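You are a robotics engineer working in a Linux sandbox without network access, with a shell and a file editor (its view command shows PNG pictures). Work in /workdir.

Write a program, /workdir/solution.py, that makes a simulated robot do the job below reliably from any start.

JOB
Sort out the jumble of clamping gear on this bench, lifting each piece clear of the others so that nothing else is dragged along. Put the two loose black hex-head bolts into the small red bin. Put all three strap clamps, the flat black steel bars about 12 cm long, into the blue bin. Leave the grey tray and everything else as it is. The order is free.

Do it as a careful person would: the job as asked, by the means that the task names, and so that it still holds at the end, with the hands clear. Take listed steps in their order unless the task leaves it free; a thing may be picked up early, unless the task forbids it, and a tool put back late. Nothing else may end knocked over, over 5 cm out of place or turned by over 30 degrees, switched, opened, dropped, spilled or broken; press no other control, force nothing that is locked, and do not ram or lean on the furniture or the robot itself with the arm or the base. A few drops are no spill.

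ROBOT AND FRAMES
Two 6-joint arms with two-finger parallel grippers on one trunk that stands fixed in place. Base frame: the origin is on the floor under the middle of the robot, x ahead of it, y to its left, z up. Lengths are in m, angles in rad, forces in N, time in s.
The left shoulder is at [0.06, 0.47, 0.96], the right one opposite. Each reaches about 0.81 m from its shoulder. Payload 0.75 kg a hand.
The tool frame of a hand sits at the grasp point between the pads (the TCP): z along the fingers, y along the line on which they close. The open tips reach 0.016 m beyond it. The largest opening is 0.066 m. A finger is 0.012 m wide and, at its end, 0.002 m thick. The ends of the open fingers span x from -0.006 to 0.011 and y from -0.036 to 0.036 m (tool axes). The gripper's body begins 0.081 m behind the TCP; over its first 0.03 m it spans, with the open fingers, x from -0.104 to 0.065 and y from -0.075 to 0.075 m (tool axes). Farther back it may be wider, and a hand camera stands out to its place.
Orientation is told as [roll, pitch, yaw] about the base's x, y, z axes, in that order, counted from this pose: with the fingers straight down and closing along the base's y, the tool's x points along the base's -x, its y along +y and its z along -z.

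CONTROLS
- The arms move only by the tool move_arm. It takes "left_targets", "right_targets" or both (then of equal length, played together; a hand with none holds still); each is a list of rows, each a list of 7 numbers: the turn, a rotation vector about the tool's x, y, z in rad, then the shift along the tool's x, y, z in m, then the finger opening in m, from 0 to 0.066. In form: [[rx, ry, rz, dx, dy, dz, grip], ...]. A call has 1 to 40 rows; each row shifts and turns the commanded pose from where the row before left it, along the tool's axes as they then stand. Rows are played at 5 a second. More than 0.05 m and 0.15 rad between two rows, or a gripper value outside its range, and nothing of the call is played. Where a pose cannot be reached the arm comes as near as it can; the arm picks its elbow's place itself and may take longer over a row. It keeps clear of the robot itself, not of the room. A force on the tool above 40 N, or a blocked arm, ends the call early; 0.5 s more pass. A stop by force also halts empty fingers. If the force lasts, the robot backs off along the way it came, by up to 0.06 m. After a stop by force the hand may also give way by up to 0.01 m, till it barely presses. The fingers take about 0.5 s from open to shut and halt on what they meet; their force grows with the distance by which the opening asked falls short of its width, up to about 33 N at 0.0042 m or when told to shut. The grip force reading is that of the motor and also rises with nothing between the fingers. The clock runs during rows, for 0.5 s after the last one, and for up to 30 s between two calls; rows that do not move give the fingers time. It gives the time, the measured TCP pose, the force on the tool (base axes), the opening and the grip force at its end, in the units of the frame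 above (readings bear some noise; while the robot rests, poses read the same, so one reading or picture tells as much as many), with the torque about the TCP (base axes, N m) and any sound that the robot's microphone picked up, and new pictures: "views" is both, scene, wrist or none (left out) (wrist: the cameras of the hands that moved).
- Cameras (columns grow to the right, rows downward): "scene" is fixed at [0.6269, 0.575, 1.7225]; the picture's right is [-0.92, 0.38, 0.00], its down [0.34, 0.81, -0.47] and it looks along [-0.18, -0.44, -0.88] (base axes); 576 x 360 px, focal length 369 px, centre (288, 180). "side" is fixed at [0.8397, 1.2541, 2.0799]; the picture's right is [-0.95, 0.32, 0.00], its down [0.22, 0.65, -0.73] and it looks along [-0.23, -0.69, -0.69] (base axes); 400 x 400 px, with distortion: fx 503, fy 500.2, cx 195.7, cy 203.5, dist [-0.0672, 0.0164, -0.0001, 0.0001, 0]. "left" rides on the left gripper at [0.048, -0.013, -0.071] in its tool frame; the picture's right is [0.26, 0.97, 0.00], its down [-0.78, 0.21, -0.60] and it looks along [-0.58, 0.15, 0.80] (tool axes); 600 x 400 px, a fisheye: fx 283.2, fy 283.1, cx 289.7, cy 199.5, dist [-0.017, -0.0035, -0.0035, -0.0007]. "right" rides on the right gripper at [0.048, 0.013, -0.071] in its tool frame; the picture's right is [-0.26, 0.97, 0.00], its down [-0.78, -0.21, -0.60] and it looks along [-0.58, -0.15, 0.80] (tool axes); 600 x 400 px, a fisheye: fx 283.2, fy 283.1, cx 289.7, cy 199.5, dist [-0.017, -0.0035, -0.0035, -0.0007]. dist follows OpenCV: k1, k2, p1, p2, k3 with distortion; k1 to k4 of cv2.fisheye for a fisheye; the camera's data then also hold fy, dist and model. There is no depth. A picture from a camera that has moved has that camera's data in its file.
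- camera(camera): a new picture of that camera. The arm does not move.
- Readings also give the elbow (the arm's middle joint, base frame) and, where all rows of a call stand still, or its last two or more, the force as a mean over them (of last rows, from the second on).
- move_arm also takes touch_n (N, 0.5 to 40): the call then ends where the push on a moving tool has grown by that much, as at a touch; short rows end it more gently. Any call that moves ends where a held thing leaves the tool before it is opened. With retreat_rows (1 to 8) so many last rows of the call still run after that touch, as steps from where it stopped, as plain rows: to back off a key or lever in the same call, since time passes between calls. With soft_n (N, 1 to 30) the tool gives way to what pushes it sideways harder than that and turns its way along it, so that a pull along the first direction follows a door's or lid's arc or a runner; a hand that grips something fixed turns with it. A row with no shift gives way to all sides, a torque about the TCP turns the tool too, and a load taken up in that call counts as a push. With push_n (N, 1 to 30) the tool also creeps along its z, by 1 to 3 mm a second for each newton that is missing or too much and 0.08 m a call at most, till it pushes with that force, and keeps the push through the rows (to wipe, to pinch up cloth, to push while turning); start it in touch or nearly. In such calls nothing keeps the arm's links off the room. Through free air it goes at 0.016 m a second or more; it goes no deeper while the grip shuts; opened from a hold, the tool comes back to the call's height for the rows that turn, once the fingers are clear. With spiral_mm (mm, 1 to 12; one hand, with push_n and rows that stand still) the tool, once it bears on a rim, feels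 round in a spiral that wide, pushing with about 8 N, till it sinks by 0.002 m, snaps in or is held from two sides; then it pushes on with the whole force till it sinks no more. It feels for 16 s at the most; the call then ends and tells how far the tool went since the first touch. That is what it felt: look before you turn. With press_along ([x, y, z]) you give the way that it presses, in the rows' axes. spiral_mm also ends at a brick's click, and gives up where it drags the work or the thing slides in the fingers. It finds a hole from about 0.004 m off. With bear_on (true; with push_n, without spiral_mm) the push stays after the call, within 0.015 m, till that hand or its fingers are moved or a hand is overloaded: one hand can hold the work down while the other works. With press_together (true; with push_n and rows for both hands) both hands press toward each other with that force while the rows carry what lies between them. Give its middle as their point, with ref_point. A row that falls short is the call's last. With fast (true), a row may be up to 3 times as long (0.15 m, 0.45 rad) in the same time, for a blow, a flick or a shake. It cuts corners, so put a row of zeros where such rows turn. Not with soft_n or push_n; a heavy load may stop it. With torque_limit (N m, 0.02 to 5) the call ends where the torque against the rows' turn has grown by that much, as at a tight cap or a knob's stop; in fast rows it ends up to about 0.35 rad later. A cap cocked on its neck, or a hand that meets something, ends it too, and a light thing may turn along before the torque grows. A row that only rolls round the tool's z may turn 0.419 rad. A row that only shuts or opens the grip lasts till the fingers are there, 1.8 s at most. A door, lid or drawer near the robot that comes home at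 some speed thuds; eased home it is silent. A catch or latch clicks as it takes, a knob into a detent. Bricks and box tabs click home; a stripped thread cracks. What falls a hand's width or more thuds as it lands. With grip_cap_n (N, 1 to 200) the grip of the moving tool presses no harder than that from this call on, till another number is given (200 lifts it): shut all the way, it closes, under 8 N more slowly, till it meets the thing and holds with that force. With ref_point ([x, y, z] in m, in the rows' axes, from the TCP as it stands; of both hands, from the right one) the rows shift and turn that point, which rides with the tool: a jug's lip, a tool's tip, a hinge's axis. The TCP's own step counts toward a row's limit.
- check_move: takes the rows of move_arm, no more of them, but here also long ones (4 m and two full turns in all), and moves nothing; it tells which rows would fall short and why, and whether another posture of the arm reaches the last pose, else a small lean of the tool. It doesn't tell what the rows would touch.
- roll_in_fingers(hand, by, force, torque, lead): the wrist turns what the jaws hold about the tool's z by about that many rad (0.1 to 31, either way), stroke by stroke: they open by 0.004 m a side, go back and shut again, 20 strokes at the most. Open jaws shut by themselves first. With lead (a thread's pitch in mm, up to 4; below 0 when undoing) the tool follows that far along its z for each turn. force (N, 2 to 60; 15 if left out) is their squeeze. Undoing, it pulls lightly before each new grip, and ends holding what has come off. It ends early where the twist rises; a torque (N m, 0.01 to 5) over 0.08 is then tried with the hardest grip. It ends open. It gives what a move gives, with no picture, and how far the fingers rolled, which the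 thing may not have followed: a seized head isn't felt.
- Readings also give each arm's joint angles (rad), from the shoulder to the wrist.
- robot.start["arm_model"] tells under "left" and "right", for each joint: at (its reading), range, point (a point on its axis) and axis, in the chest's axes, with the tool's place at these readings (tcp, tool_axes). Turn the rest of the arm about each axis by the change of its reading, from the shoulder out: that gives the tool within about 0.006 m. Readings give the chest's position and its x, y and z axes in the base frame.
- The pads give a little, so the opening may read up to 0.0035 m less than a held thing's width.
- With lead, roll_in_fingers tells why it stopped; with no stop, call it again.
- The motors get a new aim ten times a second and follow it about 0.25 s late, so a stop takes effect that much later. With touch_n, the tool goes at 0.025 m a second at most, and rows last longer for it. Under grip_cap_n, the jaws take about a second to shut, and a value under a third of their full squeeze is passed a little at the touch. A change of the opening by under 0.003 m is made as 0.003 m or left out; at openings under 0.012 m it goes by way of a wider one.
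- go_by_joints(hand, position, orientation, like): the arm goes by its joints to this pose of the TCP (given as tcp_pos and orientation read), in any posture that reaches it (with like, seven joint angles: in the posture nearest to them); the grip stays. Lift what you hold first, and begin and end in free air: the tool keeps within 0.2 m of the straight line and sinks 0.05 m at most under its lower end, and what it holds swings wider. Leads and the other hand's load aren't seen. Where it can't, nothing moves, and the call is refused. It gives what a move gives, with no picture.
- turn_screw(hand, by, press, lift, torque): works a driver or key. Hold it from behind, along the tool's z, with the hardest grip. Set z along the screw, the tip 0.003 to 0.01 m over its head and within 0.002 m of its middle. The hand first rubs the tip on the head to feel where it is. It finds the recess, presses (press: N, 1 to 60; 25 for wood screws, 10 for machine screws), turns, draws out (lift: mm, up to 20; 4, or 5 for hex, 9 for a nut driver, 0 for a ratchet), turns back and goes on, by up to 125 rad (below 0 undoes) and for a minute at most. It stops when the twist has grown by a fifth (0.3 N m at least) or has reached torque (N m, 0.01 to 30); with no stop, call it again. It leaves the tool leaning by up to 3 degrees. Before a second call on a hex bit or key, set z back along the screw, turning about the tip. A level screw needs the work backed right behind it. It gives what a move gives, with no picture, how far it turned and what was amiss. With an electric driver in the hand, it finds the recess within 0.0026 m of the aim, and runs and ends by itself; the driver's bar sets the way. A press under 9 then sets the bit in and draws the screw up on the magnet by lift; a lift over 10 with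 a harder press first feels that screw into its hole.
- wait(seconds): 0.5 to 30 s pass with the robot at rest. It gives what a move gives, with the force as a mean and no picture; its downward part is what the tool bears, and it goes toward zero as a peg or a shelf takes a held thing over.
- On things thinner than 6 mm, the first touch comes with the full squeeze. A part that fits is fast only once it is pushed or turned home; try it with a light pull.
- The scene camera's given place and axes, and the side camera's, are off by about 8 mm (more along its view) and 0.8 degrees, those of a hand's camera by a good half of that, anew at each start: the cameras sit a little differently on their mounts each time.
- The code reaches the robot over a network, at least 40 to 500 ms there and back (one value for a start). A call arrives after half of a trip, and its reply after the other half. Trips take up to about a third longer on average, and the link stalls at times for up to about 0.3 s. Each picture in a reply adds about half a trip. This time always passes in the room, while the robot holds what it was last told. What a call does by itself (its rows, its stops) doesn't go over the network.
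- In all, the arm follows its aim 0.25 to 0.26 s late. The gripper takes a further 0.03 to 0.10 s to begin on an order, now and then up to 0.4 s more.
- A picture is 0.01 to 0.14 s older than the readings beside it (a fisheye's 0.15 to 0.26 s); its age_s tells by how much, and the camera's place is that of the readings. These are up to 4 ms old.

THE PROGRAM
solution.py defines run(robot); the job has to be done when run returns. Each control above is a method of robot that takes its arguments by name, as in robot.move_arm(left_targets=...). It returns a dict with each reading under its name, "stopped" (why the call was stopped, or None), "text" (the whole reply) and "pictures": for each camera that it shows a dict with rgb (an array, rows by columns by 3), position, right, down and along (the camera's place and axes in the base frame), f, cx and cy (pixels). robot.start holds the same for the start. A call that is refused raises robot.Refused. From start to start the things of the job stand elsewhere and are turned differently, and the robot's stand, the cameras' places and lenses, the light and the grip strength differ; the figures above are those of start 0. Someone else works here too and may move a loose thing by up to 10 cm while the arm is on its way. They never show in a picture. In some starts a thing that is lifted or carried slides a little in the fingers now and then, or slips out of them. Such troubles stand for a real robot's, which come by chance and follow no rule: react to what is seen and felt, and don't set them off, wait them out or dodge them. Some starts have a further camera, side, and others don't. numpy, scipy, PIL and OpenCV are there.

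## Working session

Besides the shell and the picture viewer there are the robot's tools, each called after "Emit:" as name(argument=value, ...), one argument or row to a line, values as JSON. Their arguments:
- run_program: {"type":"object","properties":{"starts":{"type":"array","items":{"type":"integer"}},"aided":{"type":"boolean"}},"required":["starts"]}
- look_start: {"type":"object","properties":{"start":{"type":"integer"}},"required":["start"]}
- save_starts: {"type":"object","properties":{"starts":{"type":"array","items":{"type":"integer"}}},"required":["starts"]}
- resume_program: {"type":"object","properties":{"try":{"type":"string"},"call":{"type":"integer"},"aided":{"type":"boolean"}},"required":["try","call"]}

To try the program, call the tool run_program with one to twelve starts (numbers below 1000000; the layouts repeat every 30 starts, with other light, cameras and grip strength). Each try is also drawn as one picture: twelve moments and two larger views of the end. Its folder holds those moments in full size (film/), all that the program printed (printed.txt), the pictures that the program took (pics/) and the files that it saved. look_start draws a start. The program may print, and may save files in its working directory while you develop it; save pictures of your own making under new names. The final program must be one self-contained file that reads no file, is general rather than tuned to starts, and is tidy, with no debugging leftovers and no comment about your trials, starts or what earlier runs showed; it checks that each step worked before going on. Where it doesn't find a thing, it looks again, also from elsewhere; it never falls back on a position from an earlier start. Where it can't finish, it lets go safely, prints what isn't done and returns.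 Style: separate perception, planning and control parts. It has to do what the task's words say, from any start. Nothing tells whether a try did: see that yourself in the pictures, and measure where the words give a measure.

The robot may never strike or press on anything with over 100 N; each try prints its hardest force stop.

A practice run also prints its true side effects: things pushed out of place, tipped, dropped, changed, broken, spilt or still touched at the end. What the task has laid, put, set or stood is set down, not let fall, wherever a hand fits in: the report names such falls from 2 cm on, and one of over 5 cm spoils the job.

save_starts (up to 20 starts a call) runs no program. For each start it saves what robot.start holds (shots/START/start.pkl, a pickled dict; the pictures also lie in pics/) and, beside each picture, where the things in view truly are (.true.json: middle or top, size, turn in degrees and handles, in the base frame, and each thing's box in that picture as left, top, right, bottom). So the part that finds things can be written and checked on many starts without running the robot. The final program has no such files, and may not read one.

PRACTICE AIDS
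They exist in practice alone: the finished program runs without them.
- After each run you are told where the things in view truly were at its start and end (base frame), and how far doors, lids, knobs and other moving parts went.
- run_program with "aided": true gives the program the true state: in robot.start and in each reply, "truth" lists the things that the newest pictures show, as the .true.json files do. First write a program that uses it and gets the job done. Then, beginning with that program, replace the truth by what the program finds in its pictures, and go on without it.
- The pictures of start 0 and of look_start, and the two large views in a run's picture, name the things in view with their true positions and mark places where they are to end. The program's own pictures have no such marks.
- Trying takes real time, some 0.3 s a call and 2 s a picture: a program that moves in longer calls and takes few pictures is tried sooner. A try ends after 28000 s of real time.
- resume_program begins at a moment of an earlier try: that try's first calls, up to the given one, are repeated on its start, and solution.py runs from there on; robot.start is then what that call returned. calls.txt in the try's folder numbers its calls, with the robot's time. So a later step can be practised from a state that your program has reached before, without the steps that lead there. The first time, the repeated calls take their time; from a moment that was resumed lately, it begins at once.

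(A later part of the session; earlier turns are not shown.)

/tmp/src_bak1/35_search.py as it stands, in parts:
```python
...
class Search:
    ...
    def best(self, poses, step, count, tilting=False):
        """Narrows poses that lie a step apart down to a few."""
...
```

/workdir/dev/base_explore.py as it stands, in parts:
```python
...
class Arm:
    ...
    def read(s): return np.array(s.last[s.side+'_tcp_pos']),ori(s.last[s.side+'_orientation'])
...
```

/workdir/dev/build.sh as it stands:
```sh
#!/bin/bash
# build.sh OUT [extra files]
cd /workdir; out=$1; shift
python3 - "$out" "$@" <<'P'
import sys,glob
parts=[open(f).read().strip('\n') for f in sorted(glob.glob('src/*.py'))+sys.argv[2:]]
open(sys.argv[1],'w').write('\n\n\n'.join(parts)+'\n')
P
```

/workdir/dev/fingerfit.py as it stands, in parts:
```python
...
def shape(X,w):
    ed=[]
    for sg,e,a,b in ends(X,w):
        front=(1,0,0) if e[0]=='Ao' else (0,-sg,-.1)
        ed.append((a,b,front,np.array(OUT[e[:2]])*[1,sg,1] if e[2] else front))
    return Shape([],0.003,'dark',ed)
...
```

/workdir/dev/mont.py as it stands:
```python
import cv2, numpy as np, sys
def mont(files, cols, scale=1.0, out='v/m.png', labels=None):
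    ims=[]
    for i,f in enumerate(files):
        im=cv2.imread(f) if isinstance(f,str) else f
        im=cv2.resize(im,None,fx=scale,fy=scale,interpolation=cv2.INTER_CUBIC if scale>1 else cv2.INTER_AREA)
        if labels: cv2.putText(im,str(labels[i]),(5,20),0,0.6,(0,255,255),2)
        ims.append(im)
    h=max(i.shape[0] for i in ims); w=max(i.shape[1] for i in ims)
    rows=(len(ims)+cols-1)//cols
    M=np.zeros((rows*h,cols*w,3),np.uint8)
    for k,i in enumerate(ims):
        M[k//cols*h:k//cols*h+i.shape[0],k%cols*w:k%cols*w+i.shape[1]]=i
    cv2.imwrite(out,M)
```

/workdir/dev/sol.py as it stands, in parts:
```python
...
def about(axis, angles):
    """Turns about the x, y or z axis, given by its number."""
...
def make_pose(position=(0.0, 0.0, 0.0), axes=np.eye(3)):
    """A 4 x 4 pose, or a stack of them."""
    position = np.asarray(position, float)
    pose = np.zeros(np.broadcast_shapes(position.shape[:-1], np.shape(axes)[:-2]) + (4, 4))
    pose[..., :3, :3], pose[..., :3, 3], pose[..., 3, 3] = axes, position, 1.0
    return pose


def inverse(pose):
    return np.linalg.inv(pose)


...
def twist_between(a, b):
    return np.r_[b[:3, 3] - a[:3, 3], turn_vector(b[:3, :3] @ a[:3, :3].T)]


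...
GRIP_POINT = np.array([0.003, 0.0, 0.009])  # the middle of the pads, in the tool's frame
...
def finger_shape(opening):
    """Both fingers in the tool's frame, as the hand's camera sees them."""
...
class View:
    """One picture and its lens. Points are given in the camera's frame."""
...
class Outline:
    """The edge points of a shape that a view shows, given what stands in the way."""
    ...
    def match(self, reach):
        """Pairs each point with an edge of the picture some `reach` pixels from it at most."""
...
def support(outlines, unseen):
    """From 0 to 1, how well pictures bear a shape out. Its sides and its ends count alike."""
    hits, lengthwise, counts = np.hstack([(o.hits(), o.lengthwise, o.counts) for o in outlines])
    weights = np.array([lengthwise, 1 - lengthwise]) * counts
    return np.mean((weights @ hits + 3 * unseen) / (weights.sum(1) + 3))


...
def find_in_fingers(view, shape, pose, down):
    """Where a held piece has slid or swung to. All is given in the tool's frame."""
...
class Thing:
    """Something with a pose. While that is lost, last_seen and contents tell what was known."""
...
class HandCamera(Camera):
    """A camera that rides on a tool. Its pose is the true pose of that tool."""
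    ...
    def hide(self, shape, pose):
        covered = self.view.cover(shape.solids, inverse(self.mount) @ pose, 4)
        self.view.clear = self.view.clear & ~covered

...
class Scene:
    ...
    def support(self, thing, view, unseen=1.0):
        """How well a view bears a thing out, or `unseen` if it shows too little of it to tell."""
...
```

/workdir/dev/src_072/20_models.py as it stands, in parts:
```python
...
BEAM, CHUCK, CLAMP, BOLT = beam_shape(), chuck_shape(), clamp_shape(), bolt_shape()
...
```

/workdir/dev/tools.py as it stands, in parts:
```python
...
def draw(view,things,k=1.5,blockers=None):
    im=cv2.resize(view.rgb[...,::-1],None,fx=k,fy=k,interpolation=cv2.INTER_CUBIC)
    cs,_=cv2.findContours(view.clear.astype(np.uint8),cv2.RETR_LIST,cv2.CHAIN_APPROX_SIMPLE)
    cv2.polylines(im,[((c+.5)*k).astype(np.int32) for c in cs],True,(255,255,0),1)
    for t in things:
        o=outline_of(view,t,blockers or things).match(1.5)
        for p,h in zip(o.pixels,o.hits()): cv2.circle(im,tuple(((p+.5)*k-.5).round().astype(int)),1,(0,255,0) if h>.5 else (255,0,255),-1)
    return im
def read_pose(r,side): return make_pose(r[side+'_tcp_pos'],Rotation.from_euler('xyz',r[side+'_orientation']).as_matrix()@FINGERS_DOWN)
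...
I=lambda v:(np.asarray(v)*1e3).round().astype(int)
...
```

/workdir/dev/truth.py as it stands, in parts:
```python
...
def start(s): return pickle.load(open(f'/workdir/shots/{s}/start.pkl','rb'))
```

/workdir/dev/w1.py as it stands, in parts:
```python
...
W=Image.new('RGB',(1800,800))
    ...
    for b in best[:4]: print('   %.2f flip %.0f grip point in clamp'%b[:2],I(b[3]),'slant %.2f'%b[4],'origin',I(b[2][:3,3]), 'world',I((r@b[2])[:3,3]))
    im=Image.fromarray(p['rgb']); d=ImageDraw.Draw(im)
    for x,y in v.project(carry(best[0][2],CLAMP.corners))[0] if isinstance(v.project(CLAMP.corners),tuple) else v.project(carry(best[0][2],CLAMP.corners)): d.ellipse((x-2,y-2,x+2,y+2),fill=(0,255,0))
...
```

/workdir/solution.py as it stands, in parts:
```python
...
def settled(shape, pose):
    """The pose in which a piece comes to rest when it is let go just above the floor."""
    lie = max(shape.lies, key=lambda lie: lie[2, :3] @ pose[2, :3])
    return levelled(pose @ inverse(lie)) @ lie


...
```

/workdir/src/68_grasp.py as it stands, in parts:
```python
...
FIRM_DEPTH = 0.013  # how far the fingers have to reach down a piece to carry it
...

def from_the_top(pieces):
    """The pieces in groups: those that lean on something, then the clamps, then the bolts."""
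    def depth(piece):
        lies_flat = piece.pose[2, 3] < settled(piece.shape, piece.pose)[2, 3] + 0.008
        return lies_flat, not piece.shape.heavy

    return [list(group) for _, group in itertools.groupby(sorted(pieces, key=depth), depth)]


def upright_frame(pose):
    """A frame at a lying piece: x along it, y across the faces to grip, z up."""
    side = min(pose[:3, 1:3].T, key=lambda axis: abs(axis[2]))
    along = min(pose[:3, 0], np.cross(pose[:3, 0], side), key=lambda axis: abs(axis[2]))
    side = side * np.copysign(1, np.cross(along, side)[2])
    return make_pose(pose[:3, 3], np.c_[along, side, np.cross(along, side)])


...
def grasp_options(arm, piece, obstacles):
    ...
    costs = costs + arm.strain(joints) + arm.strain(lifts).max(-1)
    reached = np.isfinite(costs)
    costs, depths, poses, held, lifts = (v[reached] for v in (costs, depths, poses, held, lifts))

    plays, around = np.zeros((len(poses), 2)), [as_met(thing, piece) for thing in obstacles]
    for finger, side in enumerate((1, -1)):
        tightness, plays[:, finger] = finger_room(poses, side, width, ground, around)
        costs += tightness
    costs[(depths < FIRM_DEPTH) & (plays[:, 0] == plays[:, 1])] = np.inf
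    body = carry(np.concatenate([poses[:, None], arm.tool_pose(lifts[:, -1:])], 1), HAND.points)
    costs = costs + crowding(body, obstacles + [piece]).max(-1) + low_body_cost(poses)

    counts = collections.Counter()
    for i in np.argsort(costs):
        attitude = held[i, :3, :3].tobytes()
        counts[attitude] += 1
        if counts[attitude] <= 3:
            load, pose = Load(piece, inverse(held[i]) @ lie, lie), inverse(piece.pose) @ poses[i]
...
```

```bash
cd /workdir/dev; export OMP_NUM_THREADS=1; grep -n "def clamp_shape" -A22 ../src/20_models.py; python3 - <<'P'
s=open('w1.py').read()
i=s.index("    im=Image.fromarray"); j=s.index("    W.paste")
s=s[:i]+"    im=Image.fromarray(draw(v,[Thing('c',CLAMP,best[0][2])],1)[...,::-1])\n"+s[j:]
open('w1.py','w').write(s)
P
timeout 500 python3 w1.py
```

```text
97:def clamp_shape():
98-    """A strap clamp standing on its straight edge, nose along x, about its centre of mass."""
99-    profile = np.array([(-0.062, 0.0), (0.062, 0.0), (0.062, 0.0222), (0.0335, 0.0338),
100-                        (-0.0195, 0.0396), (-0.062, 0.034)]) - (-0.0025, 0.0175)
101-    attitudes = about(0, np.array([0.0, 0.5, -0.5]) * np.pi)
102-    shape = piece_shape([prism(profile, (-0.0095, 0.0095))], 0.005, attitudes)
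103-    shape.core = box(np.linspace(-0.05, 0.055, 4), [0.0], (-0.009, 0.006))
104-    shape.waist, shape.heavy = box([0.0], (-0.01, 0.01), (-0.0175, 0.0203)), True
105-    return shape
106-
107-
108-def bolt_shape():
109-    """A hex-head bolt pointing along x, about its centre of mass."""
110-    head = [(x, y, z) for x in (-0.023, -0.013) for y, z in ring(0.0134, 6)]
111-    shank = [(x, y, z) for x in (-0.0135, 0.037) for y, z in ring(0.0075, 10)]
112-    shape = piece_shape([head, shank], 0.004, about(1, np.array([0.08, -np.pi / 2])))
113-    shape.core = np.vstack([box(np.linspace(-0.008, 0.032, 4), [0], [0]),
114-                            box([-0.018], (-0.008, 0.008), [0])])
115-    shape.waist, shape.heavy = box((-0.027, 0.037), (-0.0075, 0.0075), (-0.005, 0.005)), False
116-    return shape
117-
118-
119-def finger_shape(opening):
017 tool [539 -10 831] [-0.5   0.14 -0.86]
   0.73 flip 0 grip point in clamp [18  0  0] slant 0.03 origin [-12   0  19] world [541 -30 821]
   0.62 flip 3 grip point in clamp [-12   0   1] slant 0.13 origin [-7  0 16] world [541 -25 821]
   0.60 flip 0 grip point in clamp [-21   0   0] slant -0.18 origin [23  0  3] world [540   8 817]
   0.56 flip 0 grip point in clamp [15  0  0] slant 0.02 origin [-9  0 18] world [541 -27 821]
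022 tool [690 230 902] [-0.74  0.47 -0.47]
   0.72 flip 0 grip point in clamp [18  0  2] slant -0.28 origin [-8  0 23] world [712 239 897]
   0.67 flip 0 grip point in clamp [16  0  1] slant -0.27 origin [-8  0 21] world [710 239 897]
   0.66 flip 3 grip point in clamp [-13   0   1] slant 0.34 origin [-6  0 18] world [707 238 897]
   0.58 flip 3 grip point in clamp [-12   0   0] slant 0.32 origin [-5  0 17] world [706 237 898]
026 tool [691 210 905] [-0.77  0.44 -0.46]
   0.69 flip 0 grip point in clamp [18  0  2] slant -0.31 origin [-8  0 23] world [713 218 901]
   0.58 flip 3 grip point in clamp [-12   0   0] slant 0.35 origin [-5  0 17] world [707 216 902]
   0.58 flip 3 grip point in clamp [-15   0   6] slant 0.45 origin [-6  0 23] world [712 219 900]
   0.57 flip 3 grip point in clamp [-14   0   2] slant 0.39 origin [-6  0 20] world [710 217 901]
050 tool [477 -27 843] [-0.48 -0.08 -0.88]
   0.76 flip 3 grip point in clamp [18  0 -3] slant 0.20 origin [19  0  2] world [476 -11 832]
   0.75 flip 3 grip point in clamp [30  0 -7] slant 0.30 origin [31  0 -2] world [475   1 830]
   0.73 flip 0 grip point in clamp [-12   0   0] slant 0.00 origin [14  0  5] world [476 -17 833]
   0.72 flip 3 grip point in clamp [21  0 -4] slant 0.24 origin [23  0  1] world [475  -8 831]
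053 tool [714 100 942] [-0.92  0.14 -0.36]
   0.79 flip 0 grip point in clamp [0 0 1] slant -0.60 origin [ 4  0 11] world [723 100 935]
   0.73 flip 3 grip point in clamp [12  0  0] slant 0.77 origin [15  0  6] world [715 102 927]
   0.69 flip 3 grip point in clamp [3 0 0] slant 0.73 origin [ 6  0 10] world [721 100 933]
   0.69 flip 0 grip point in clamp [-24   0   0] slant -0.71 origin [26  0  1] world [706 105 918]
055 tool [692 256 919] [-0.76  0.35 -0.55]
   0.75 flip 0 grip point in clamp [1 0 1] slant -0.36 origin [ 4  0 11] world [697 261 910]
   0.68 flip 3 grip point in clamp [15  0  0] slant 0.56 origin [18  0  6] world [684 259 902]
   0.67 flip 0 grip point in clamp [-28   0   1] slant -0.51 origin [30  0  1] world [673 257 895]
   0.64 flip 3 grip point in clamp [21  0 -3] slant 0.60 origin [23  0  3] world [679 258 900]
```

View /tmp/m.png

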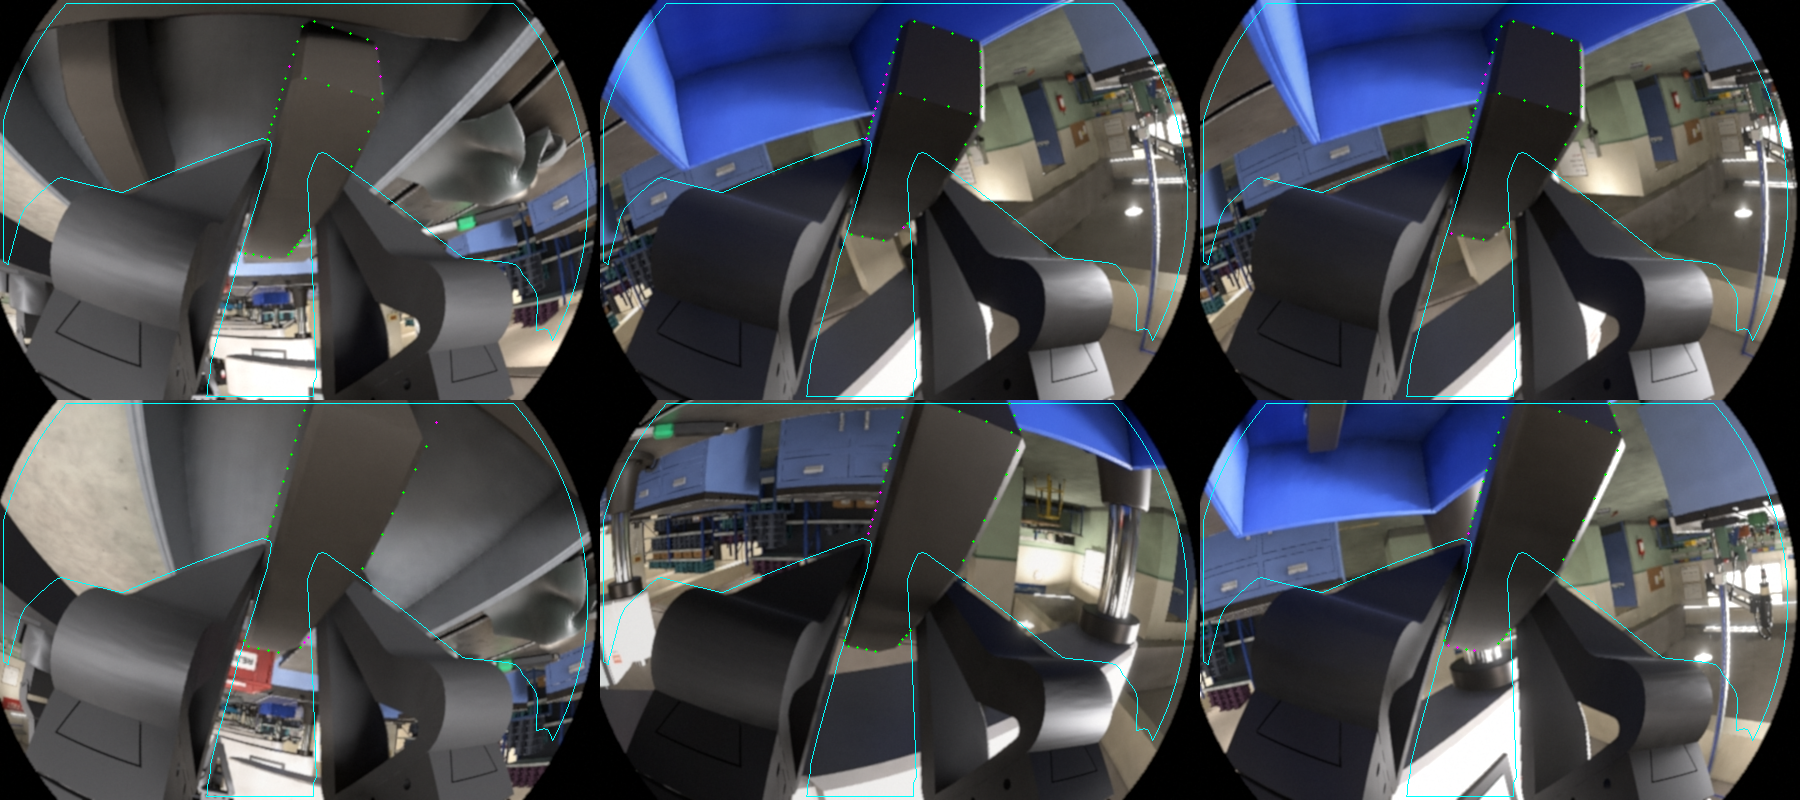

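```bash
cd /workdir/dev; export OMP_NUM_THREADS=1; sed -n 150,262p ../src/30_view.py; ls -d ../runs/*/log.pkl | wc -l; grep -n "find_in_fingers" -l *.py | tr '\n' ' '
```

```text
def clearness(shape, points):
    """How much edge points count. A piece's foot hardly shows, as its sides mirror the floor."""
    at_floor = np.abs(points[..., 2] - BENCH_TOP - FLOOR) < 0.004
    return np.where(at_floor & (shape.rank == PIECE), 0.3, 1.0)


class Outline:
    """The edge points of a shape that a view shows, given what stands in the way."""

    def __init__(self, view, shape, pose, others=()):
        self.view, self.tint, self.play = view, shape.tint, shape.play
        eye = view.pose[:3, 3]
        sight = unit(shape.points - carry(inverse(pose), eye[None]))
        slants = [(face * sight).sum(1) for face in shape.faces]
        first, second = slants[0] < 0, slants[1] < 0
        border = first != second
        kept = border | (shape.sharp & (np.maximum(*slants) < -0.12))
        kept &= np.abs((shape.tangents * sight).sum(1)) < END_ON
        points, facing = carry(pose, shape.points), kept.sum()
        kept &= view.shows(view.pixels(carry(inverse(view.pose), points)))
        for other, at, grown in [(shape, pose, -7e-4)] + [(o.shape, o.pose, 1e-3) for o in others]:
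            index = np.flatnonzero(kept)
            local = carry(inverse(at), np.vstack([eye, points[index]]))
            for solid in other.solids:
                kept[index[solid.hides(local[0], local[1:], grown)]] = False
        self.points, self.lengthwise = points[kept], shape.lengthwise[kept]
        inner_count = 0.7 if shape.rank == PIECE else 0.4
        self.counts = np.where(border[kept], 1.0, inner_count) * clearness(shape, self.points)
        self.tinted = border[kept] & (shape.polarity[kept] > 0)
        self.share_in_view = kept.sum() / max(facing, 1)
        self.tangents = shape.tangents[kept] @ pose[:3, :3].T
        outward = (shape.faces[0] + shape.faces[1])[kept] @ pose[:3, :3].T
        across = unit(np.cross(self.tangents, self.points - eye))
        self.across = across * np.where((across * outward).sum(1, keepdims=True) < 0, -1, 1)

    def match(self, reach):
        """Pairs each point with an edge of the picture some `reach` pixels from it at most."""
        view = self.view
        to_camera = inverse(view.pose)
        here, ahead, beside = (view.pixels(carry(to_camera, self.points + 1e-4 * step))
                               for step in (0.0, self.tangents, self.across))
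        along = unit(ahead - here)
        normal = along[:, ::-1] * [1, -1]
        scale = ((beside - here) * normal).sum(1) / 1e-4
        normal *= np.sign(scale)[:, None]
        self.pixels, self.normal, self.scale = here, normal, np.abs(scale) + 1e-9

        steps = np.arange(-int(2.5 * reach) - 3, int(2.5 * reach) + 4)
        places = (here[:, None, None] + normal[:, None, None] * steps[:, None, None]
                  + along[:, None, None] * np.array([-1.5, 0, 1.5])[:, None])
        profile = sample(view.layers, places).mean(2)
        strength = np.linalg.norm(profile[:, :-2] - profile[:, 2:], axis=2) / 2
        left, mid, right = strength[:, :-2], strength[:, 1:-1], strength[:, 2:]
        faint = np.maximum(sample(view.grain, here)[:, None] * 3, 0.012)
        peak = (mid >= left) & (mid > right) & (mid > faint)
        quality = peak * mid / (mid + 0.04)
        if self.tint in view.tints:
            tint = sample(view.tints[self.tint], places).mean(2)
            expected = tint[:, 1:-3] - tint[:, 3:-1] > 0.5 * mid
            quality *= np.where(expected | ~self.tinted[:, None], 1.0, 0.3)
        sharpness = np.maximum(2 * mid - left - right, 1e-9)
        offsets = steps[2:-2] + peak * 0.5 * (right - left) / sharpness
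        best = np.arange(len(here)), (quality * bell(offsets, reach)).argmax(1)
        self.offsets, self.quality = offsets[best], quality[best]
        self.weights = (self.quality / (1 + (self.offsets / reach) ** 2) ** 2
                        / ((0.8 * reach / self.scale) ** 2 + 0.001 ** 2))
        return self

    def equations(self, origin):
        """How each point crosses its edge as the shape is nudged about origin."""
        return np.hstack([self.across, np.cross(self.points - origin, self.across)])

    def hits(self):
        """For each point, from 0 to 1, how well the picture bears it out."""
        near = bell(self.offsets, 0.9 + self.play * self.scale)
        return near * np.minimum(self.quality / 0.45, 1.0)


def support(outlines, unseen):
    """From 0 to 1, how well pictures bear a shape out. Its sides and its ends count alike."""
    hits, lengthwise, counts = np.hstack([(o.hits(), o.lengthwise, o.counts) for o in outlines])
    weights = np.array([lengthwise, 1 - lengthwise]) * counts
    return np.mean((weights @ hits + 3 * unseen) / (weights.sum(1) + 3))


def fit_pose(views, shape, pose, spread, others=(), reaches=(5, 3, 2, 1.5, 1.5)):
    """Pulls one shape onto the pictures' edges; spread is its doubt in the six ways to move."""
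    start = pose
    stiffness = np.diag(np.asarray(spread, float) ** -2)
    for reach in reaches:
        firmness, pull = stiffness, -stiffness @ twist_between(start, pose)
        for view in views:
            outline = Outline(view, shape, pose, others).match(reach)
            rows = outline.equations(pose[:3, 3])
            weighted = rows.T * outline.weights
            firmness = firmness + weighted @ rows
            pull += weighted @ (outline.offsets / outline.scale)
        pose = nudged(pose, np.linalg.solve(firmness, pull))
    return pose
91
```

```bash
cd /workdir/dev; export OMP_NUM_THREADS=1; cat t13.py; echo ------; cat y5.py; echo -----; sed -n 1,20p tools.py; sed -n 36,70p tools.py; ls -d ../runs/*/log.pkl | cut -d/ -f3 | tr '\n' ' '
```

```text
from tools import *
import time,sol
D=pickle.load(open('loads.pkl','rb'))
def clamp(w):
    profile = np.array([(-0.062, 0.0), (0.062, 0.0), (0.062, 0.0222), (0.0335, 0.0338),(-0.0195, 0.0396), (-0.062, 0.034)]) - (-0.0025, 0.0175)
    return Shape([prism(profile,(-w,w))],.004,'steel')
def find_in_fingers(view, shape, pose, down):
    search = Search([view], shape, pose[:3, 3], [])
    down = unit(down * (1, 0, 1))
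    sink, along, across, swing = np.array(list(itertools.product(
        np.linspace(0, 0.018, 10), np.linspace(-0.006, 0.006, 5), (-0.001, 0, 0.001), np.linspace(-0.5, 0.5, 17)))).T
    shifts = np.c_[sink, along, across] @ [down, np.cross(down, (0, 1, 0)), (0, 1, 0)]
    poses = make_pose(GRIP_POINT + shifts, about(1, swing)) @ make_pose(-GRIP_POINT) @ pose
    ends=np.array([shape.low,shape.high])*(1,0,0)
    def pen(p):
        d=carry(p,ends)-carry(pose,ends)
        return PEN*np.linalg.norm(d,axis=-1).mean(-1)+RISE*np.maximum(-d.mean(-2)@down,0)
    scores = search.outline_scores(poses, 0.001, 260)[0] - pen(poses)
    fits = [fit_pose([view], shape, guess, SP, (), (4, 2, 1.5)) for guess in [pose, *poses[np.argsort(-scores)[:40:5]]]]
    sc=[support([Outline(view, shape, f).match(1.5)],.3)-pen(f) for f in fits]
    return fits[int(np.argmax(sc))],max(sc),sc[0]
def view_of(d):
    v=View(d['pic']); v.pose=d['mount']; v.clear=v.lens_area&~v.cover(finger_shape(d['width']).solids,inverse(d['mount']),4); return v
if __name__=='__main__':
    S=[d for d in D if d['kind'][0]=='s' and d['name']!='012_start8'][::1]; V=[]
    for d in S[::2]+[d for d in S[1::2] if abs(d['truth']['foot_top_z'][0]-lowest(d['pose']@d['load'],CLAMP.corners))>.007]: V.append((d,view_of(d)))
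    for cfg in sys.argv[1:]:
        w,PEN,RISE,s1,s2=eval(cfg); sh=clamp(w); SP=(s1,.001,s1,.02,s2,.02); out=[]
        for sl,pi in ((0,0),(.008,0),(.014,0),(0,.2),(0,-.2)):
            E=[]
            for d,v in V:
                down=-d['pose'][2,:3]; z=d['truth']['foot_top_z'][0]
                if (sl or pi) and abs(z-lowest(d['pose']@d['load'],sh.corners))>.007: continue
                p=make_pose(GRIP_POINT-sl*unit(down*(1,0,1)),about(1,pi))@make_pose(-GRIP_POINT)@d['load']
                f,s,s0=find_in_fingers(v,sh,p,down); E.append(z-lowest(d['pose']@f,sh.corners))
            out.append('%s'%np.percentile(np.array(E)*1e3,[0,10,50,90,100]).round().astype(int))
        print(cfg,*out,flush=True)
------
"""support of the held clamp, right way round against end for end"""
from tools import *
H=pickle.load(open('held.pkl','rb'))
FLIP=make_pose((0.005,0,0),about(2,np.pi))
def fview(x):
    v=View(x['pic']); v.clear=v.lens_area&~v.cover(finger_shape(x['width']).solids,inverse(x['mount']),4); v.pose=x['mount']; return v
def sup(v,p): return support([Outline(v,CLAMP,p).match(1.5)],.3)
if __name__=='__main__':
  for name,i,ok,seq in H[int(sys.argv[1])::2]:
    o=[]
    for x in seq[:2]:
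        v=fview(x); p0=seq[0]['load0']; down=-x['pose'][2,:3]
        a=find_in_fingers(v,CLAMP,p0,down)
        bs=[find_in_fingers(v,CLAMP,p0@make_pose((s,0,0))@FLIP,down) for s in (-.012,0,.012)]
        o.append('%.2f (%3d) flip %s'%(sup(v,a),1e3*(inverse(p0)@a)[0,3],' '.join('%.2f'%sup(v,b) for b in bs)))
    eye=(inverse(p0)@seq[0]['mount'])[:3,3]
    print('%4d'%I(eye[0]),name[:3],name[9:],i,'' if ok else ok,' | '.join(o),flush=True)
-----
import sys; sys.path.insert(0,'/workdir/dev')
from mont import *; from truth import *; from sol import *
SECOND_BEAM=BESIDE_BEAM[0][1]
def true_pose(t):
    n=t['name']; c=np.array(t['centre']); R=turn([0,0,np.radians(t.get('yaw',0))])
    if 'tray' in n: return TRAY,make_pose([*c[:2],BENCH_TOP],R)
    if n=='reject bin': return RED_BIN,make_pose([*c[:2],BENCH_TOP],R@turn([0,0,np.pi/2]))
    if n=='parts bin': return BLUE_BIN,make_pose([*c[:2],BENCH_TOP],R@turn([0,0,np.pi/2]))
    if 'strap' in n: return CLAMP,make_pose(c+R@[.0025,0,-.0025],R@turn([0,0,np.pi]))
    if 'bolt' in n: return BOLT,make_pose(c+R@[-.007,0,-.0003],R@turn([0,.08,0]))
    return None,None
def true_things(T):
    out=[]
    for t in T:
        sh,p=true_pose(t)
        if sh is not None: out.append(Thing(t['name'],sh,p))
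        if sh is TRAY:
            c=p[:3,3]
            out.append(Thing('beam',BEAM,make_pose(c+[.385,.39,0],turn([0,0,np.arctan2(-.487,-.276)]))@make_pose([.6,0,0])))
    return out
def log(name): return pickle.load(open(f'/workdir/runs/{name}/log.pkl','rb'))
I=lambda v:(np.asarray(v)*1e3).round().astype(int)
np.set_printoptions(linewidth=200,suppress=True,precision=3)
def regview(s,c):
    pose,m=pickle.load(open('/workdir/dev/reg.pkl','rb'))[s,c]; v=View(start(s)['pictures'][c]); v.pose=pose
    if v.fisheye: v.clear=v.lens_area&~v.cover(finger_shape(.0659).solids,inverse(m),4)
    return v
def crop(v,T,k=4,size=(400,300),blockers=None):
    im=draw(v,T,k,blockers); c=v.pixels(carry(inverse(v.pose),T[0].pose[None,:3,3]))[0]*k
    return cv2.getRectSubPix(im,size,(float(c[0]),float(c[1])))
import functools,glob
@functools.lru_cache(2)
def runlog(name):
    d=sorted(glob.glob(f'/workdir/runs/{name}'))[-1]; return pickle.load(open(d+'/log.pkl','rb'))
def lv(name,i):
    L,C=runlog(name); e=dict(L[i]); r=C[e['call']][2]; e['pic']=r['pictures'][e['side']]; v,T=logview(e); return v,T,e,r.get('truth')
def sheet(name,looks,out,k=1,cols=2):
    ims=[]
    for i in looks:
        v,T,e,_=lv(name,i); im=draw(v,T,k)
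        if e['load']:
            v.clear=v.lens_area&~v.cover(finger_shape(e['width']).solids,inverse(e['mount']),4)
            for p in Outline(v,SH[e['load'][0]],e['pose']@e['load'][1]).match(1.5).pixels: cv2.circle(im,tuple((p*k).round().astype(int)),2,(0,255,255),-1)
        cv2.putText(im,str(i),(5,25),0,.8,(0,255,255),2); ims.append(im)
    while len(ims)%cols: ims.append(0*ims[0])
    cv2.imwrite('/workdir/v/'+out,np.vstack([np.hstack(ims[i:i+cols]) for i in range(0,len(ims),cols)]))
def cmp(name,looks=None):
    L,C=runlog(name)
    for i in looks or range(len(L)):
        e=L[i]; A=true_things(C[e['call']][2]['truth']); out=[]
        for n,p in e['things']:
            c=[t for t in A if t.shape is SH[n]]
            if c:
                t=min(c,key=lambda t:gap_between(t.pose,p)[0]); q=facing(p,t.pose); d=twist_between(t.pose,q)
                if np.linalg.norm(d[:3])<.05: out.append('%s%s %d,%d,%d'%(n[:2],'*'*int(t.shape.rank==PIECE and (q!=p).any()),*I(d[[0,1,5]])))
003_start0 004_start0 008_start0 009_start27 009_start30 009_start8 012_start11 012_start22 012_start3 013_start0 013_start11 013_start22 013_start3 014_start0 014_start11 014_start22 014_start3 015_start15 015_start17 015_start18 015_start28 015_start29 015_start5 016_start17 016_start2 016_start8 017_start48 017_start5 017_start8 018_start18 018_start38 018_start4 018_start8 020_start104 020_start109 020_start91 020_start96 020_start97 021_start106 021_start110 021_start111 021_start113 021_start129 021_start95 026_start114 026_start115 026_start116 026_start125 026_start159 027_start11 027_start14 027_start20 027_start27 028_start11 028_start14 028_start20 031_start209 032_start208 032_start209 035_start223 037_start228 040_start228 041_start228 043_start233 046_start228 046_start232 046_start233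 048_start229 048_start232 048_start233 051_start245 052_start244 052_start245 052_start247 052_start248 052_start249 052_start250 055_start256 055_start258 059_start275 060_start20 060_start29 060_start5 061_start20 061_start29 061_start5 068_start303 069_start303 070_start5 071_start5 073_start308 
```

```bash
cd /workdir/dev; export OMP_NUM_THREADS=1; cat > w2.py <<'P'
from y6 import *
import sol
D='/workdir/runs/072_start308/pics/'
def pic(f): p=json.load(open(D+f+'.json')); p['rgb']=np.array(Image.open(D+f+'.png').convert('RGB')); return p
NOM=inverse(read_pose(start(0),'left'))@View(start(0)['pictures']['left']).pose
p0=pic('000_left'); r0=View(p0).pose@inverse(NOM); cam=HandCamera('left',p0,r0,.0659)
print('mount vs nominal',I(twist_between(NOM,cam.mount)))
waist=CLAMP.waist.mean(0)
def held(st,pitch): return make_pose(GRIP_POINT)@make_pose(axes=about(1,pitch))@make_pose(axes=about(0,np.pi))@make_pose(-waist-(st,0,0))
ims=[]
for fs,cands in ((['017','020','022','026'],[(.015,),(0,)]),(['050','053','055'],[(0,),(-.015,),(.015,)])):
  for (st,) in cands:
    pose=None
    for f in fs:
        p=pic(f+'_left'); r=View(p).pose@inverse(NOM)
        if pose is None:
            pose=min((held(st,a) for a in np.linspace(-.77,.77,15)),key=lambda h:abs((r@h)[2,0])); print('start',st,I(pose[:3,3]),'%.2f'%np.arcsin(pose[2,0]))
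        cam.view=View(p); cam.hide(finger_shape(.0198),np.eye(4)); v=cam.view; v.pose=cam.mount
        s0=support([Outline(v,CLAMP,pose).match(1.5)],.3)
        pose=find_in_fingers(v,CLAMP,pose,-r[2,:3])
        print('  ',f,I(pose[:3,3]),'%.2f'%np.arcsin(pose[2,0]),'support %.2f -> %.2f'%(s0,support([Outline(v,CLAMP,pose).match(1.5)],.3)))
P
timeout 500 python3 w2.py
```

```text
mount vs nominal [ 3 -1 -3  2  0  1]
start 0.015 [-9  0 18] -0.55
   017 [-12   0  19] -0.55 support 0.52 -> 0.73
   020 [-11   0  22] -0.62 support 0.46 -> 0.73
   022 [-9  0 23] -0.68 support 0.36 -> 0.69
   026 [-9  0 23] -0.68 support 0.69 -> 0.70
start 0 [ 4  0 10] -0.55
   017 [ 8  1 12] -0.42 support 0.38 -> 0.62
   020 [13  2 14] -0.41 support 0.31 -> 0.62
   022 [21  2 16] -0.35 support 0.39 -> 0.59
   026 [21  2 17] -0.35 support 0.51 -> 0.52
start 0 [ 4  0 10] -0.55
   050 [ 4  0 10] -0.56 support 0.68 -> 0.70
   053 [ 4  0 12] -0.54 support 0.62 -> 0.79
   055 [ 4  0 12] -0.55 support 0.74 -> 0.72
start -0.015 [17  0  2] -0.55
   050 [12  0  6] -0.50 support 0.42 -> 0.72
   053 [12  0  7] -0.50 support 0.64 -> 0.69
   055 [18  0  4] -0.50 support 0.60 -> 0.63
start 0.015 [-9  0 18] -0.55
   050 [-14   0  21] -0.62 support 0.38 -> 0.51
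   053 [-8  0 16] -0.62 support 0.39 -> 0.52
   055 [-4  0 15] -0.62 support 0.53 -> 0.65
```

```bash
cd /workdir; python3 - <<'P'
p='src/68_grasp.py'
s=open(p).read()
old=s[s.index("def from_the_top"):s.index("def upright_frame")]
new='''def leans(piece):
    """Whether a piece rests on something, and not flat on the floor."""
    return piece.pose[2, 3] > settled(piece.shape, piece.pose)[2, 3] + 0.008


def from_the_top(pieces):
    """The pieces in groups: those that lean on something, then the clamps, then the bolts."""
    def depth(piece):
        return not leans(piece), not piece.shape.heavy

    return [list(group) for _, group in itertools.groupby(sorted(pieces, key=depth), depth)]


'''
s=s.replace(old,new)
s=s.replace("    costs[(depths < FIRM_DEPTH) & (plays[:, 0] == plays[:, 1])] = np.inf\n",
"    can_ease_out = (plays[:, 0] != plays[:, 1]) & (not leans(piece))\n    costs[(depths < FIRM_DEPTH) & ~can_ease_out] = np.inf\n")
open(p,'w').write(s)
P
cat dev/exp15.py; dev/build.sh solution.py dev/logw.py dev/exp15.py
```

```text
def run(robot):
    """the Job, begun in the middle of a resumed try; the pieces' places are hinted"""
    st=dict(pickle.load(open('/workdir/shots/3/start.pkl','rb'))); st['pictures']={}
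    for c in ('scene','side','right','left'):
        r=robot.camera(camera=c); st['pictures'][c]=r['pictures'][c]
    r=robot.wait(seconds=.5); assert 'left_tcp_pos' in r and 'right_tcp_pos' in r
    st.update({k:v for k,v in r.items() if k.startswith(('left','right'))})
    class R:
        start=st; Refused=robot.Refused; camera=staticmethod(robot.camera); move_arm=staticmethod(robot.move_arm)
    job=Job(Tap(R())); JOB.append(job); sc=job.scene; h=job.workers[0].hand
    h.heading[[UPPER,ELBOW]]=-1; h.aim=h.joints-h.lag(h.joints)
    g=h.grip
    def grip(o): g(o); P('    grip',round(o,4),h.width,I(h.pose[:3,3]))
    h.grip=grip
    for c,p in zip(sc.clamps,[(.579,.208,.8),(.62,.275,.8),(.5,.168,.79)]): c.last_seen=make_pose(p)
    und=job.undone; job.undone=lambda:[p for p in und() if p.shape.heavy]; job.searches.update({b:9 for b in sc.bolts}); job.workers[1].parked=True
    try: job.run()
    except Exception: P(traceback.format_exc())
    finally: pickle.dump((LOG,CALLS),open('log.pkl','wb'))
```

```bash
cd /workdir; sed 's/\[(.579,.208,.8),(.62,.275,.8),(.5,.168,.79)\]/[(.71,.2,.8),(.75,.22,.8),(.524,.05,.8)]/' dev/exp15.py > dev/exp17.py; grep -c "(.75,.22,.8)" dev/exp17.py; dev/build.sh solution.py dev/logw.py dev/exp17.py; ls runs/072_start308/pics | grep -c side
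```

```text
1
2
```

Emit:
resume_program(
  try="072_start308",
  call=55,
)

```text
start 308: the program ran to its end; ended at 988 s after 144 calls; force stops 5, the hardest at 40 N; side effects: none; picture: runs/074_start308/film.png
truly, at the start (base frame, m): long hex bolt middle [0.475, -0.135, 0.791], turned -120.0 degrees; reject bin middle [0.46, -0.416, 0.806], turned 176.0 degrees; long hex bolt middle [0.538, -0.13, 0.791], turned -70.0 degrees; strap clamp middle [0.524, 0.047, 0.799], turned 180.0 degrees; parts bin middle [0.707, 0.224, 0.812], turned 80.0 degrees; strap clamp middle [0.475, -0.026, 0.799], turned -90.0 degrees; strap clamp middle [0.538, -0.026, 0.799], turned -90.0 degrees; empty tap holder middle [0.09, 0.099, 1.273], turned -180.0 degrees; first bench front tapping arm chuck middle [0.09, 0.099, 1.31], turned to -0.0 degrees (shut 0.0, open 360.0); report tray middle [0.505, -0.06, 0.793], turned -90.0 degrees; first bench front tapping arm lower bar middle [0.393, -0.05, 1.335], turned to -0.0 degrees (shut 9.0, open -56.0); first bench front tapping arm gas spring rod middle [0.554, -0.066, 1.283], turned to -0.0 degrees (shut -80.0, open 80.0); first bench front tapping arm elbow middle [0.609, -0.155, 1.24], turned to -0.0 degrees (shut -64.0, open 236.0); first bench front tapping arm gas spring middle [0.463, -0.021, 1.385], slid to -0.0 (shut -0.12, open 0.12); first bench front tapping arm upper bar middle [0.397, -0.051, 1.431], turned to -0.0 degrees (shut -61.0, open 14.0); empty tap holder middle [0.495, 0.34, 0.813], turned 180.0 degrees
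truly, at the end (base frame, m): long hex bolt middle [0.475, -0.135, 0.791], turned -120.0 degrees; reject bin middle [0.46, -0.416, 0.806], turned 176.0 degrees; long hex bolt middle [0.538, -0.13, 0.791], turned -70.0 degrees; strap clamp middle [0.678, 0.228, 0.799], turned -177.0 degrees; parts bin middle [0.708, 0.224, 0.812], turned 80.0 degrees; strap clamp middle [0.686, 0.258, 0.799], turned -1.0 degrees; strap clamp middle [0.711, 0.199, 0.799], turned -3.0 degrees; empty tap holder middle [0.495, 0.34, 0.813], turned 180.0 degrees; setting block middle [0.725, -0.39, 0.802], turned -132.0 degrees; shop rag middle [0.717, -0.259, 0.789], its own corners [[0.756, -0.19, 0.787], [0.67, -0.242, 0.777], [0.745, -0.33, 0.777], [0.661, -0.247, 0.777]], 40% lying open; first bench rear tapping arm housing middle [0.72, -0.62, 1.095], turned to 0.0 degrees (shut -110.0, open 110.0); first bench right drawer middle [0.55, -0.266, 0.602], slid to 0.0 (shut 0.0, open 0.38); report tray middle [0.505, -0.06, 0.793], turned -90.0 degrees; first bench front tapping arm elbow middle [0.609, -0.155, 1.24], turned to -0.0 degrees (shut -64.0, open 236.0); first bench left drawer middle [0.55, 0.166, 0.602], slid to 0.0 (shut 0.0, open 0.38); adjustable wrench middle [0.837, -0.227, 0.784], turned -140.0 degrees
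truly, parts that move: first bench front tapping arm chuck turns from 0 (shut) to 360 (open) degrees: -0 at the start, -0 to -0 on the way, -0 at the end; first bench front tapping arm lower bar turns from 9 (shut) to -56 (open) degrees: -0 at the start, -0 to -0 on the way, -0 at the end; first bench front tapping arm gas spring rod turns from -80 (shut) to 80 (open) degrees: -0 at the start, -0 to -0 on the way, -0 at the end; first bench front tapping arm elbow turns from -64 (shut) to 236 (open) degrees: -0 at the start, -0 to -0 on the way, -0 at the end; first bench front tapping arm gas spring slides from -120 (shut) to 120 (open) mm: -0 at the start, -0 to -0 on the way, -0 at the end; first bench front tapping arm upper bar turns from -61 (shut) to 14 (open) degrees: -0 at the start, -0 to -0 on the way, -0 at the end; first bench rear tapping arm housing turns from -110 (shut) to 110 (open) degrees: 0 at the start, 0 to 0 on the way, 0 at the end; first bench right drawer slides from 0 (shut) to 380 (open) mm: 0 at the start, 0 to 0 on the way, 0 at the end
Setback: the strap clamp is not where it was seen before
```

```bash
cd /workdir; grep -v "^    [lr] c\|^      cand" runs/074_start308/out.txt | cut -c1-190 | head -120
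```

```text
FIXTURES ['[ 589 -183  776] -119', '[504 -52 776] 90', '[706 230 776] -9', '[ 460 -407  776] 86'] 22s
FACE [703 230 776]
  look 0 c2 [613 277 877] [ -2   2   3  34 -36 -65] blue:0.75 2.9s
FACE [703 230 776]
  look 1 c4 [569 187 929] [ -2   0   1  25 -25 -74] blue:0.83 1.9s
PLACE s2 [711 209 796] 175
FACE [703 230 776]
  look 2 c6 [639 353 939] [ -2   5  -1  31 -53 -57] blue:0.66 3.0s
PLACE s1 [756 244 828] -179 z[-0.54  0.1   0.83]
FACE [703 230 776]
  look 3 c8 [518 417 945] [ -1   7  -2  51 -48 -46] blue:0.67 2.8s
FACE [709 200 776]
  look 4 c10 [580 262 940] [ -2   2   2  29 -44 -65] tray:0.78 blue:0.85 2.7s
FACE [709 200 776]
  look 5 c12 [569 178 935] [ -3   1   1  21 -28 -76] tapp:0.67 blue:0.80 1.9s
FACE [709 200 776]
  look 6 c14 [668 324 957] [ -2   4   2  35 -44 -51] blue:0.73 s1:0.67 3.0s
FACE [709 200 776]
  look 7 c16 [612 348 895] [ -2   7  -1  48 -57 -49] blue:0.71 s1:0.72 2.9s
TAKE s1 [756 245 828] -178 z[-0.54  0.1   0.83] cost 1.7 [41 21  0] lean [-0.85 -0.1 ]
LOSE s1
  look 8 c18 [745 240 887] [ -4   2   3  44 -39 -69] blue:0.67 3.6s
SETBACK the strap clamp is not where it was seen before
FACE [703 229 776]
  look 9 c20 [616 275 897] [ -3   2   3  35 -43 -61] blue:0.78 s2:0.77 1.9s
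FACE [703 229 776]
  look 10 c22 [573 186 939] [ -3   1   1  26 -28 -74] blue:0.80 1.6s
FACE [703 229 776]
  look 11 c24 [639 349 943] [ -2   3   1  44 -46 -49] blue:0.62 2.5s
PLACE s1 [754 246 830] -177 z[-0.55  0.07  0.83]
TAKE s1 [754 246 830] -177 z[-0.55  0.07  0.83] cost 2.7 [38 21  0] lean [-0.71 -0.17]
  look 12 c26 [733 244 892] [ -5   2   4  52 -48 -56] blue:0.82 s1:0.78 2.1s
  look 13 c28 [734 248 909] [ -5   2   3  52 -45 -54] blue:0.84 s1:0.58 1.8s
LOSE s1
    grip 0.0 0.0198 [732 248 831]
DELIVER blue bin
  look 14 c32 [723 246 871] [ -5   2   3  50 -45 -53] blue:0.84 s2:0.63 1.9s
      carry 0.0 10.2 to [715 254 812] -169 z[-0.23  0.12  0.97]
  look 15 c34 [696 251 922] [ -4   0   0  65 -15 -63] blue:0.63 2.2s
      carry 0.0 8.9 to [685 272 797] -179
  look 16 c36 [667 272 909] [ -5  -1   0  55  -5 -72] blue:0.68 s2:0.53 3.0s
      carry 0.0 3.6 to [683 260 797] -179
PLACE s1 [687 259 796] -179
    grip 0.0308 0.0306 [668 260 809]
    grip 0.066 0.0659 [665 260 925]
  look 17 c48 [665 260 925] [ -5  -1   0  49   0 -69] tapp:0.63 blue:0.72 s2:0.57 1.9s
FACE [682 260 801]
  look 18 c50 [621 272 948] [ -3   0   2  34 -35 -57] blue:0.80 s1:0.72 s2:0.62 2.2s
FACE [702 229 776]
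  look 19 c52 [614 275 901] [ -4   0   3  40 -43 -58] blue:0.74 s1:0.60 s2:0.75 2.1s
FACE [702 229 776]
  look 20 c54 [570 186 941] [ -3  -1   0  26 -30 -69] blue:0.82 1.7s
FACE [702 229 776]
  look 21 c56 [640 351 947] [ -3   3   1  38 -49 -49] blue:0.69 s1:0.66 2.0s
FACE [702 229 776]
  look 22 c58 [518 419 949] [ -1   5  -2  53 -47 -40] blue:0.68 2.4s
FACE [709 200 776]
  look 23 c60 [583 263 945] [ -3   1   2  32 -47 -60] tray:0.74 blue:0.80 s1:0.63 2.2s
FACE [709 200 776]
  look 24 c62 [569 178 937] [ -3   0   1  27 -28 -71] tapp:0.66 blue:0.76 1.9s
FACE [709 200 776]
  look 25 c64 [667 322 952] [ -3   3   3  39 -38 -44] blue:0.68 s1:0.72 2.3s
FACE [709 200 776]
  look 26 c66 [608 348 898] [ -3   6   0  51 -54 -43] blue:0.72 2.4s
FACE [509 200 776]
  look 27 c68 [448 199 919] [ -2   0   1   3 -32 -72] tray:0.81 blue:0.74 2.6s
FACE [509 200 776]
  look 28 c70 [490 260 920] [ -1   1   1  10 -38 -65] tray:0.83 blue:0.81 1.5s
FACE [509 200 776]
  look 29 c72 [528 221 928] [ -2   2  -1  -5 -24 -70] tray:0.79 blue:0.85 s1:0.80 s2:0.63 1.9s
FACE [509 200 776]
  look 30 c74 [485 191 931] [ -2   1   0  -9 -32 -75] blue:0.84 2.2s
FACE [709   0 776]
  look 31 c76 [543  47 907] [ -4  -1   2  29 -20 -70] tray:0.81 blue:0.80 2.6s
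FACE [709   0 776]
  look 32 c78 [650 169 901] [ -1   4   0  30 -61 -49] tray:0.75 blue:0.81 s2:0.41 2.7s
FACE [709   0 776]
  look 33 c80 [524 184 958] [ -2   3   3  30 -56 -56] tray:0.80 blue:0.83 1.9s
FACE [709   0 776]
  look 34 c82 [448 -15 947] [ -5  -1   1  25 -25 -71] tapp:0.63 tray:0.78 2.8s
FACE [709 400 776]
  look 35 c84 [648 410 913] [ -3   3   1  25 -32 -63] blue:0.63 s1:0.73 s2:0.61 2.2s
FACE [709 400 776]
  look 36 c86 [602 491 946] [ -3   4   1  47 -36 -52] blue:0.71 2.8s
FACE [709 400 776]
  look 37 c88 [591 324 946] [ -3   1   0  27 -27 -76] blue:0.84 1.7s
FACE [709 400 776]
  look 38 c90 [548 374 917] [ -3  -1  -1  37 -14 -80] blue:0.59 2.7s
FACE [509   0 776]
  look 39 c92 [476  56 921] [ -2   0   1  -1 -36 -68] tray:0.89 blue:0.78 2.1s
FACE [509   0 776]
  look 40 c94 [372  16 942] [ -4  -2   3   7 -23 -73] tapp:0.81 tray:0.79 1.9s
PLACE b4 [ 537 -119  790] -68
PLACE s0 [521  53 796] 0
PLACE b3 [ 480 -124  790] -117
TAKE s0 [521  53 796] 0 cost 3.8 [32  7 17] lean [0.52 0.  ]
  look 41 c96 [516  52 883] [ -3   0   2  22 -13 -71] tray:0.80 s0:0.70 b4:0.81 2.5s
  look 42 c98 [513  51 841] [ -3   0   2  22 -10 -73] tray:0.79 s0:0.71 b4:0.88 1.9s
LOSE s0
    grip 0.0 0.0198 [515  51 821]
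PLACE s0 [527  30 796] 0
    grip 0.0308 0.0306 [520  31 823]
TAKE s0 [527  30 796] 0 cost 2.3 [41 16  0] lean [-0.7  0. ]
  look 43 c110 [519  29 880] [ -6   0   2  27 -15 -69] tapp:0.58 tray:0.78 blue:0.75 s0:0.68 b4:0.84 2.2s
  look 44 c112 [524  30 851] [ -7  -1   2  27 -14 -68] tray:0.85 blue:0.77 s0:0.74 b4:0.83 1.8s
LOSE s0
    grip 0.0 0.0198 [521  28 814]
DELIVER blue bin
  look 45 c116 [510  28 857] [ -6  -1   1  23 -12 -64] tray:0.84 blue:0.78 b4:0.88 2.0s
      carry 0.0 5.8 to [671 237 810] 1 z[-0.19  0.11  0.98]
  look 46 c118 [650  74 941] [ -6  -1   3  50 -21 -65] blue:0.65 s1:0.67 2.2s
      carry 0.0 5.4 to [669 238 811] 1 z[-0.21  0.13  0.97]
  look 47 c120 [673 272 901] [ -7  -1   2  46 -13 -71] blue:0.66 s2:0.48 2.7s
      carry 0.0 5.0 to [668 238 812] 1 z[-0.22  0.14  0.97]
PLACE s0 [668 238 796] 1
    grip 0.0308 0.0302 [671 232 829]
    grip 0.066 0.0659 [674 270 906]
PUSHED blue bin [22 -3] 0.67 -> 0.76
LOSE s2
  look 48 c132 [674 270 906] [ -7  -1   2  50 -12 -71] tapp:0.63 blue:0.71 2.7s
```

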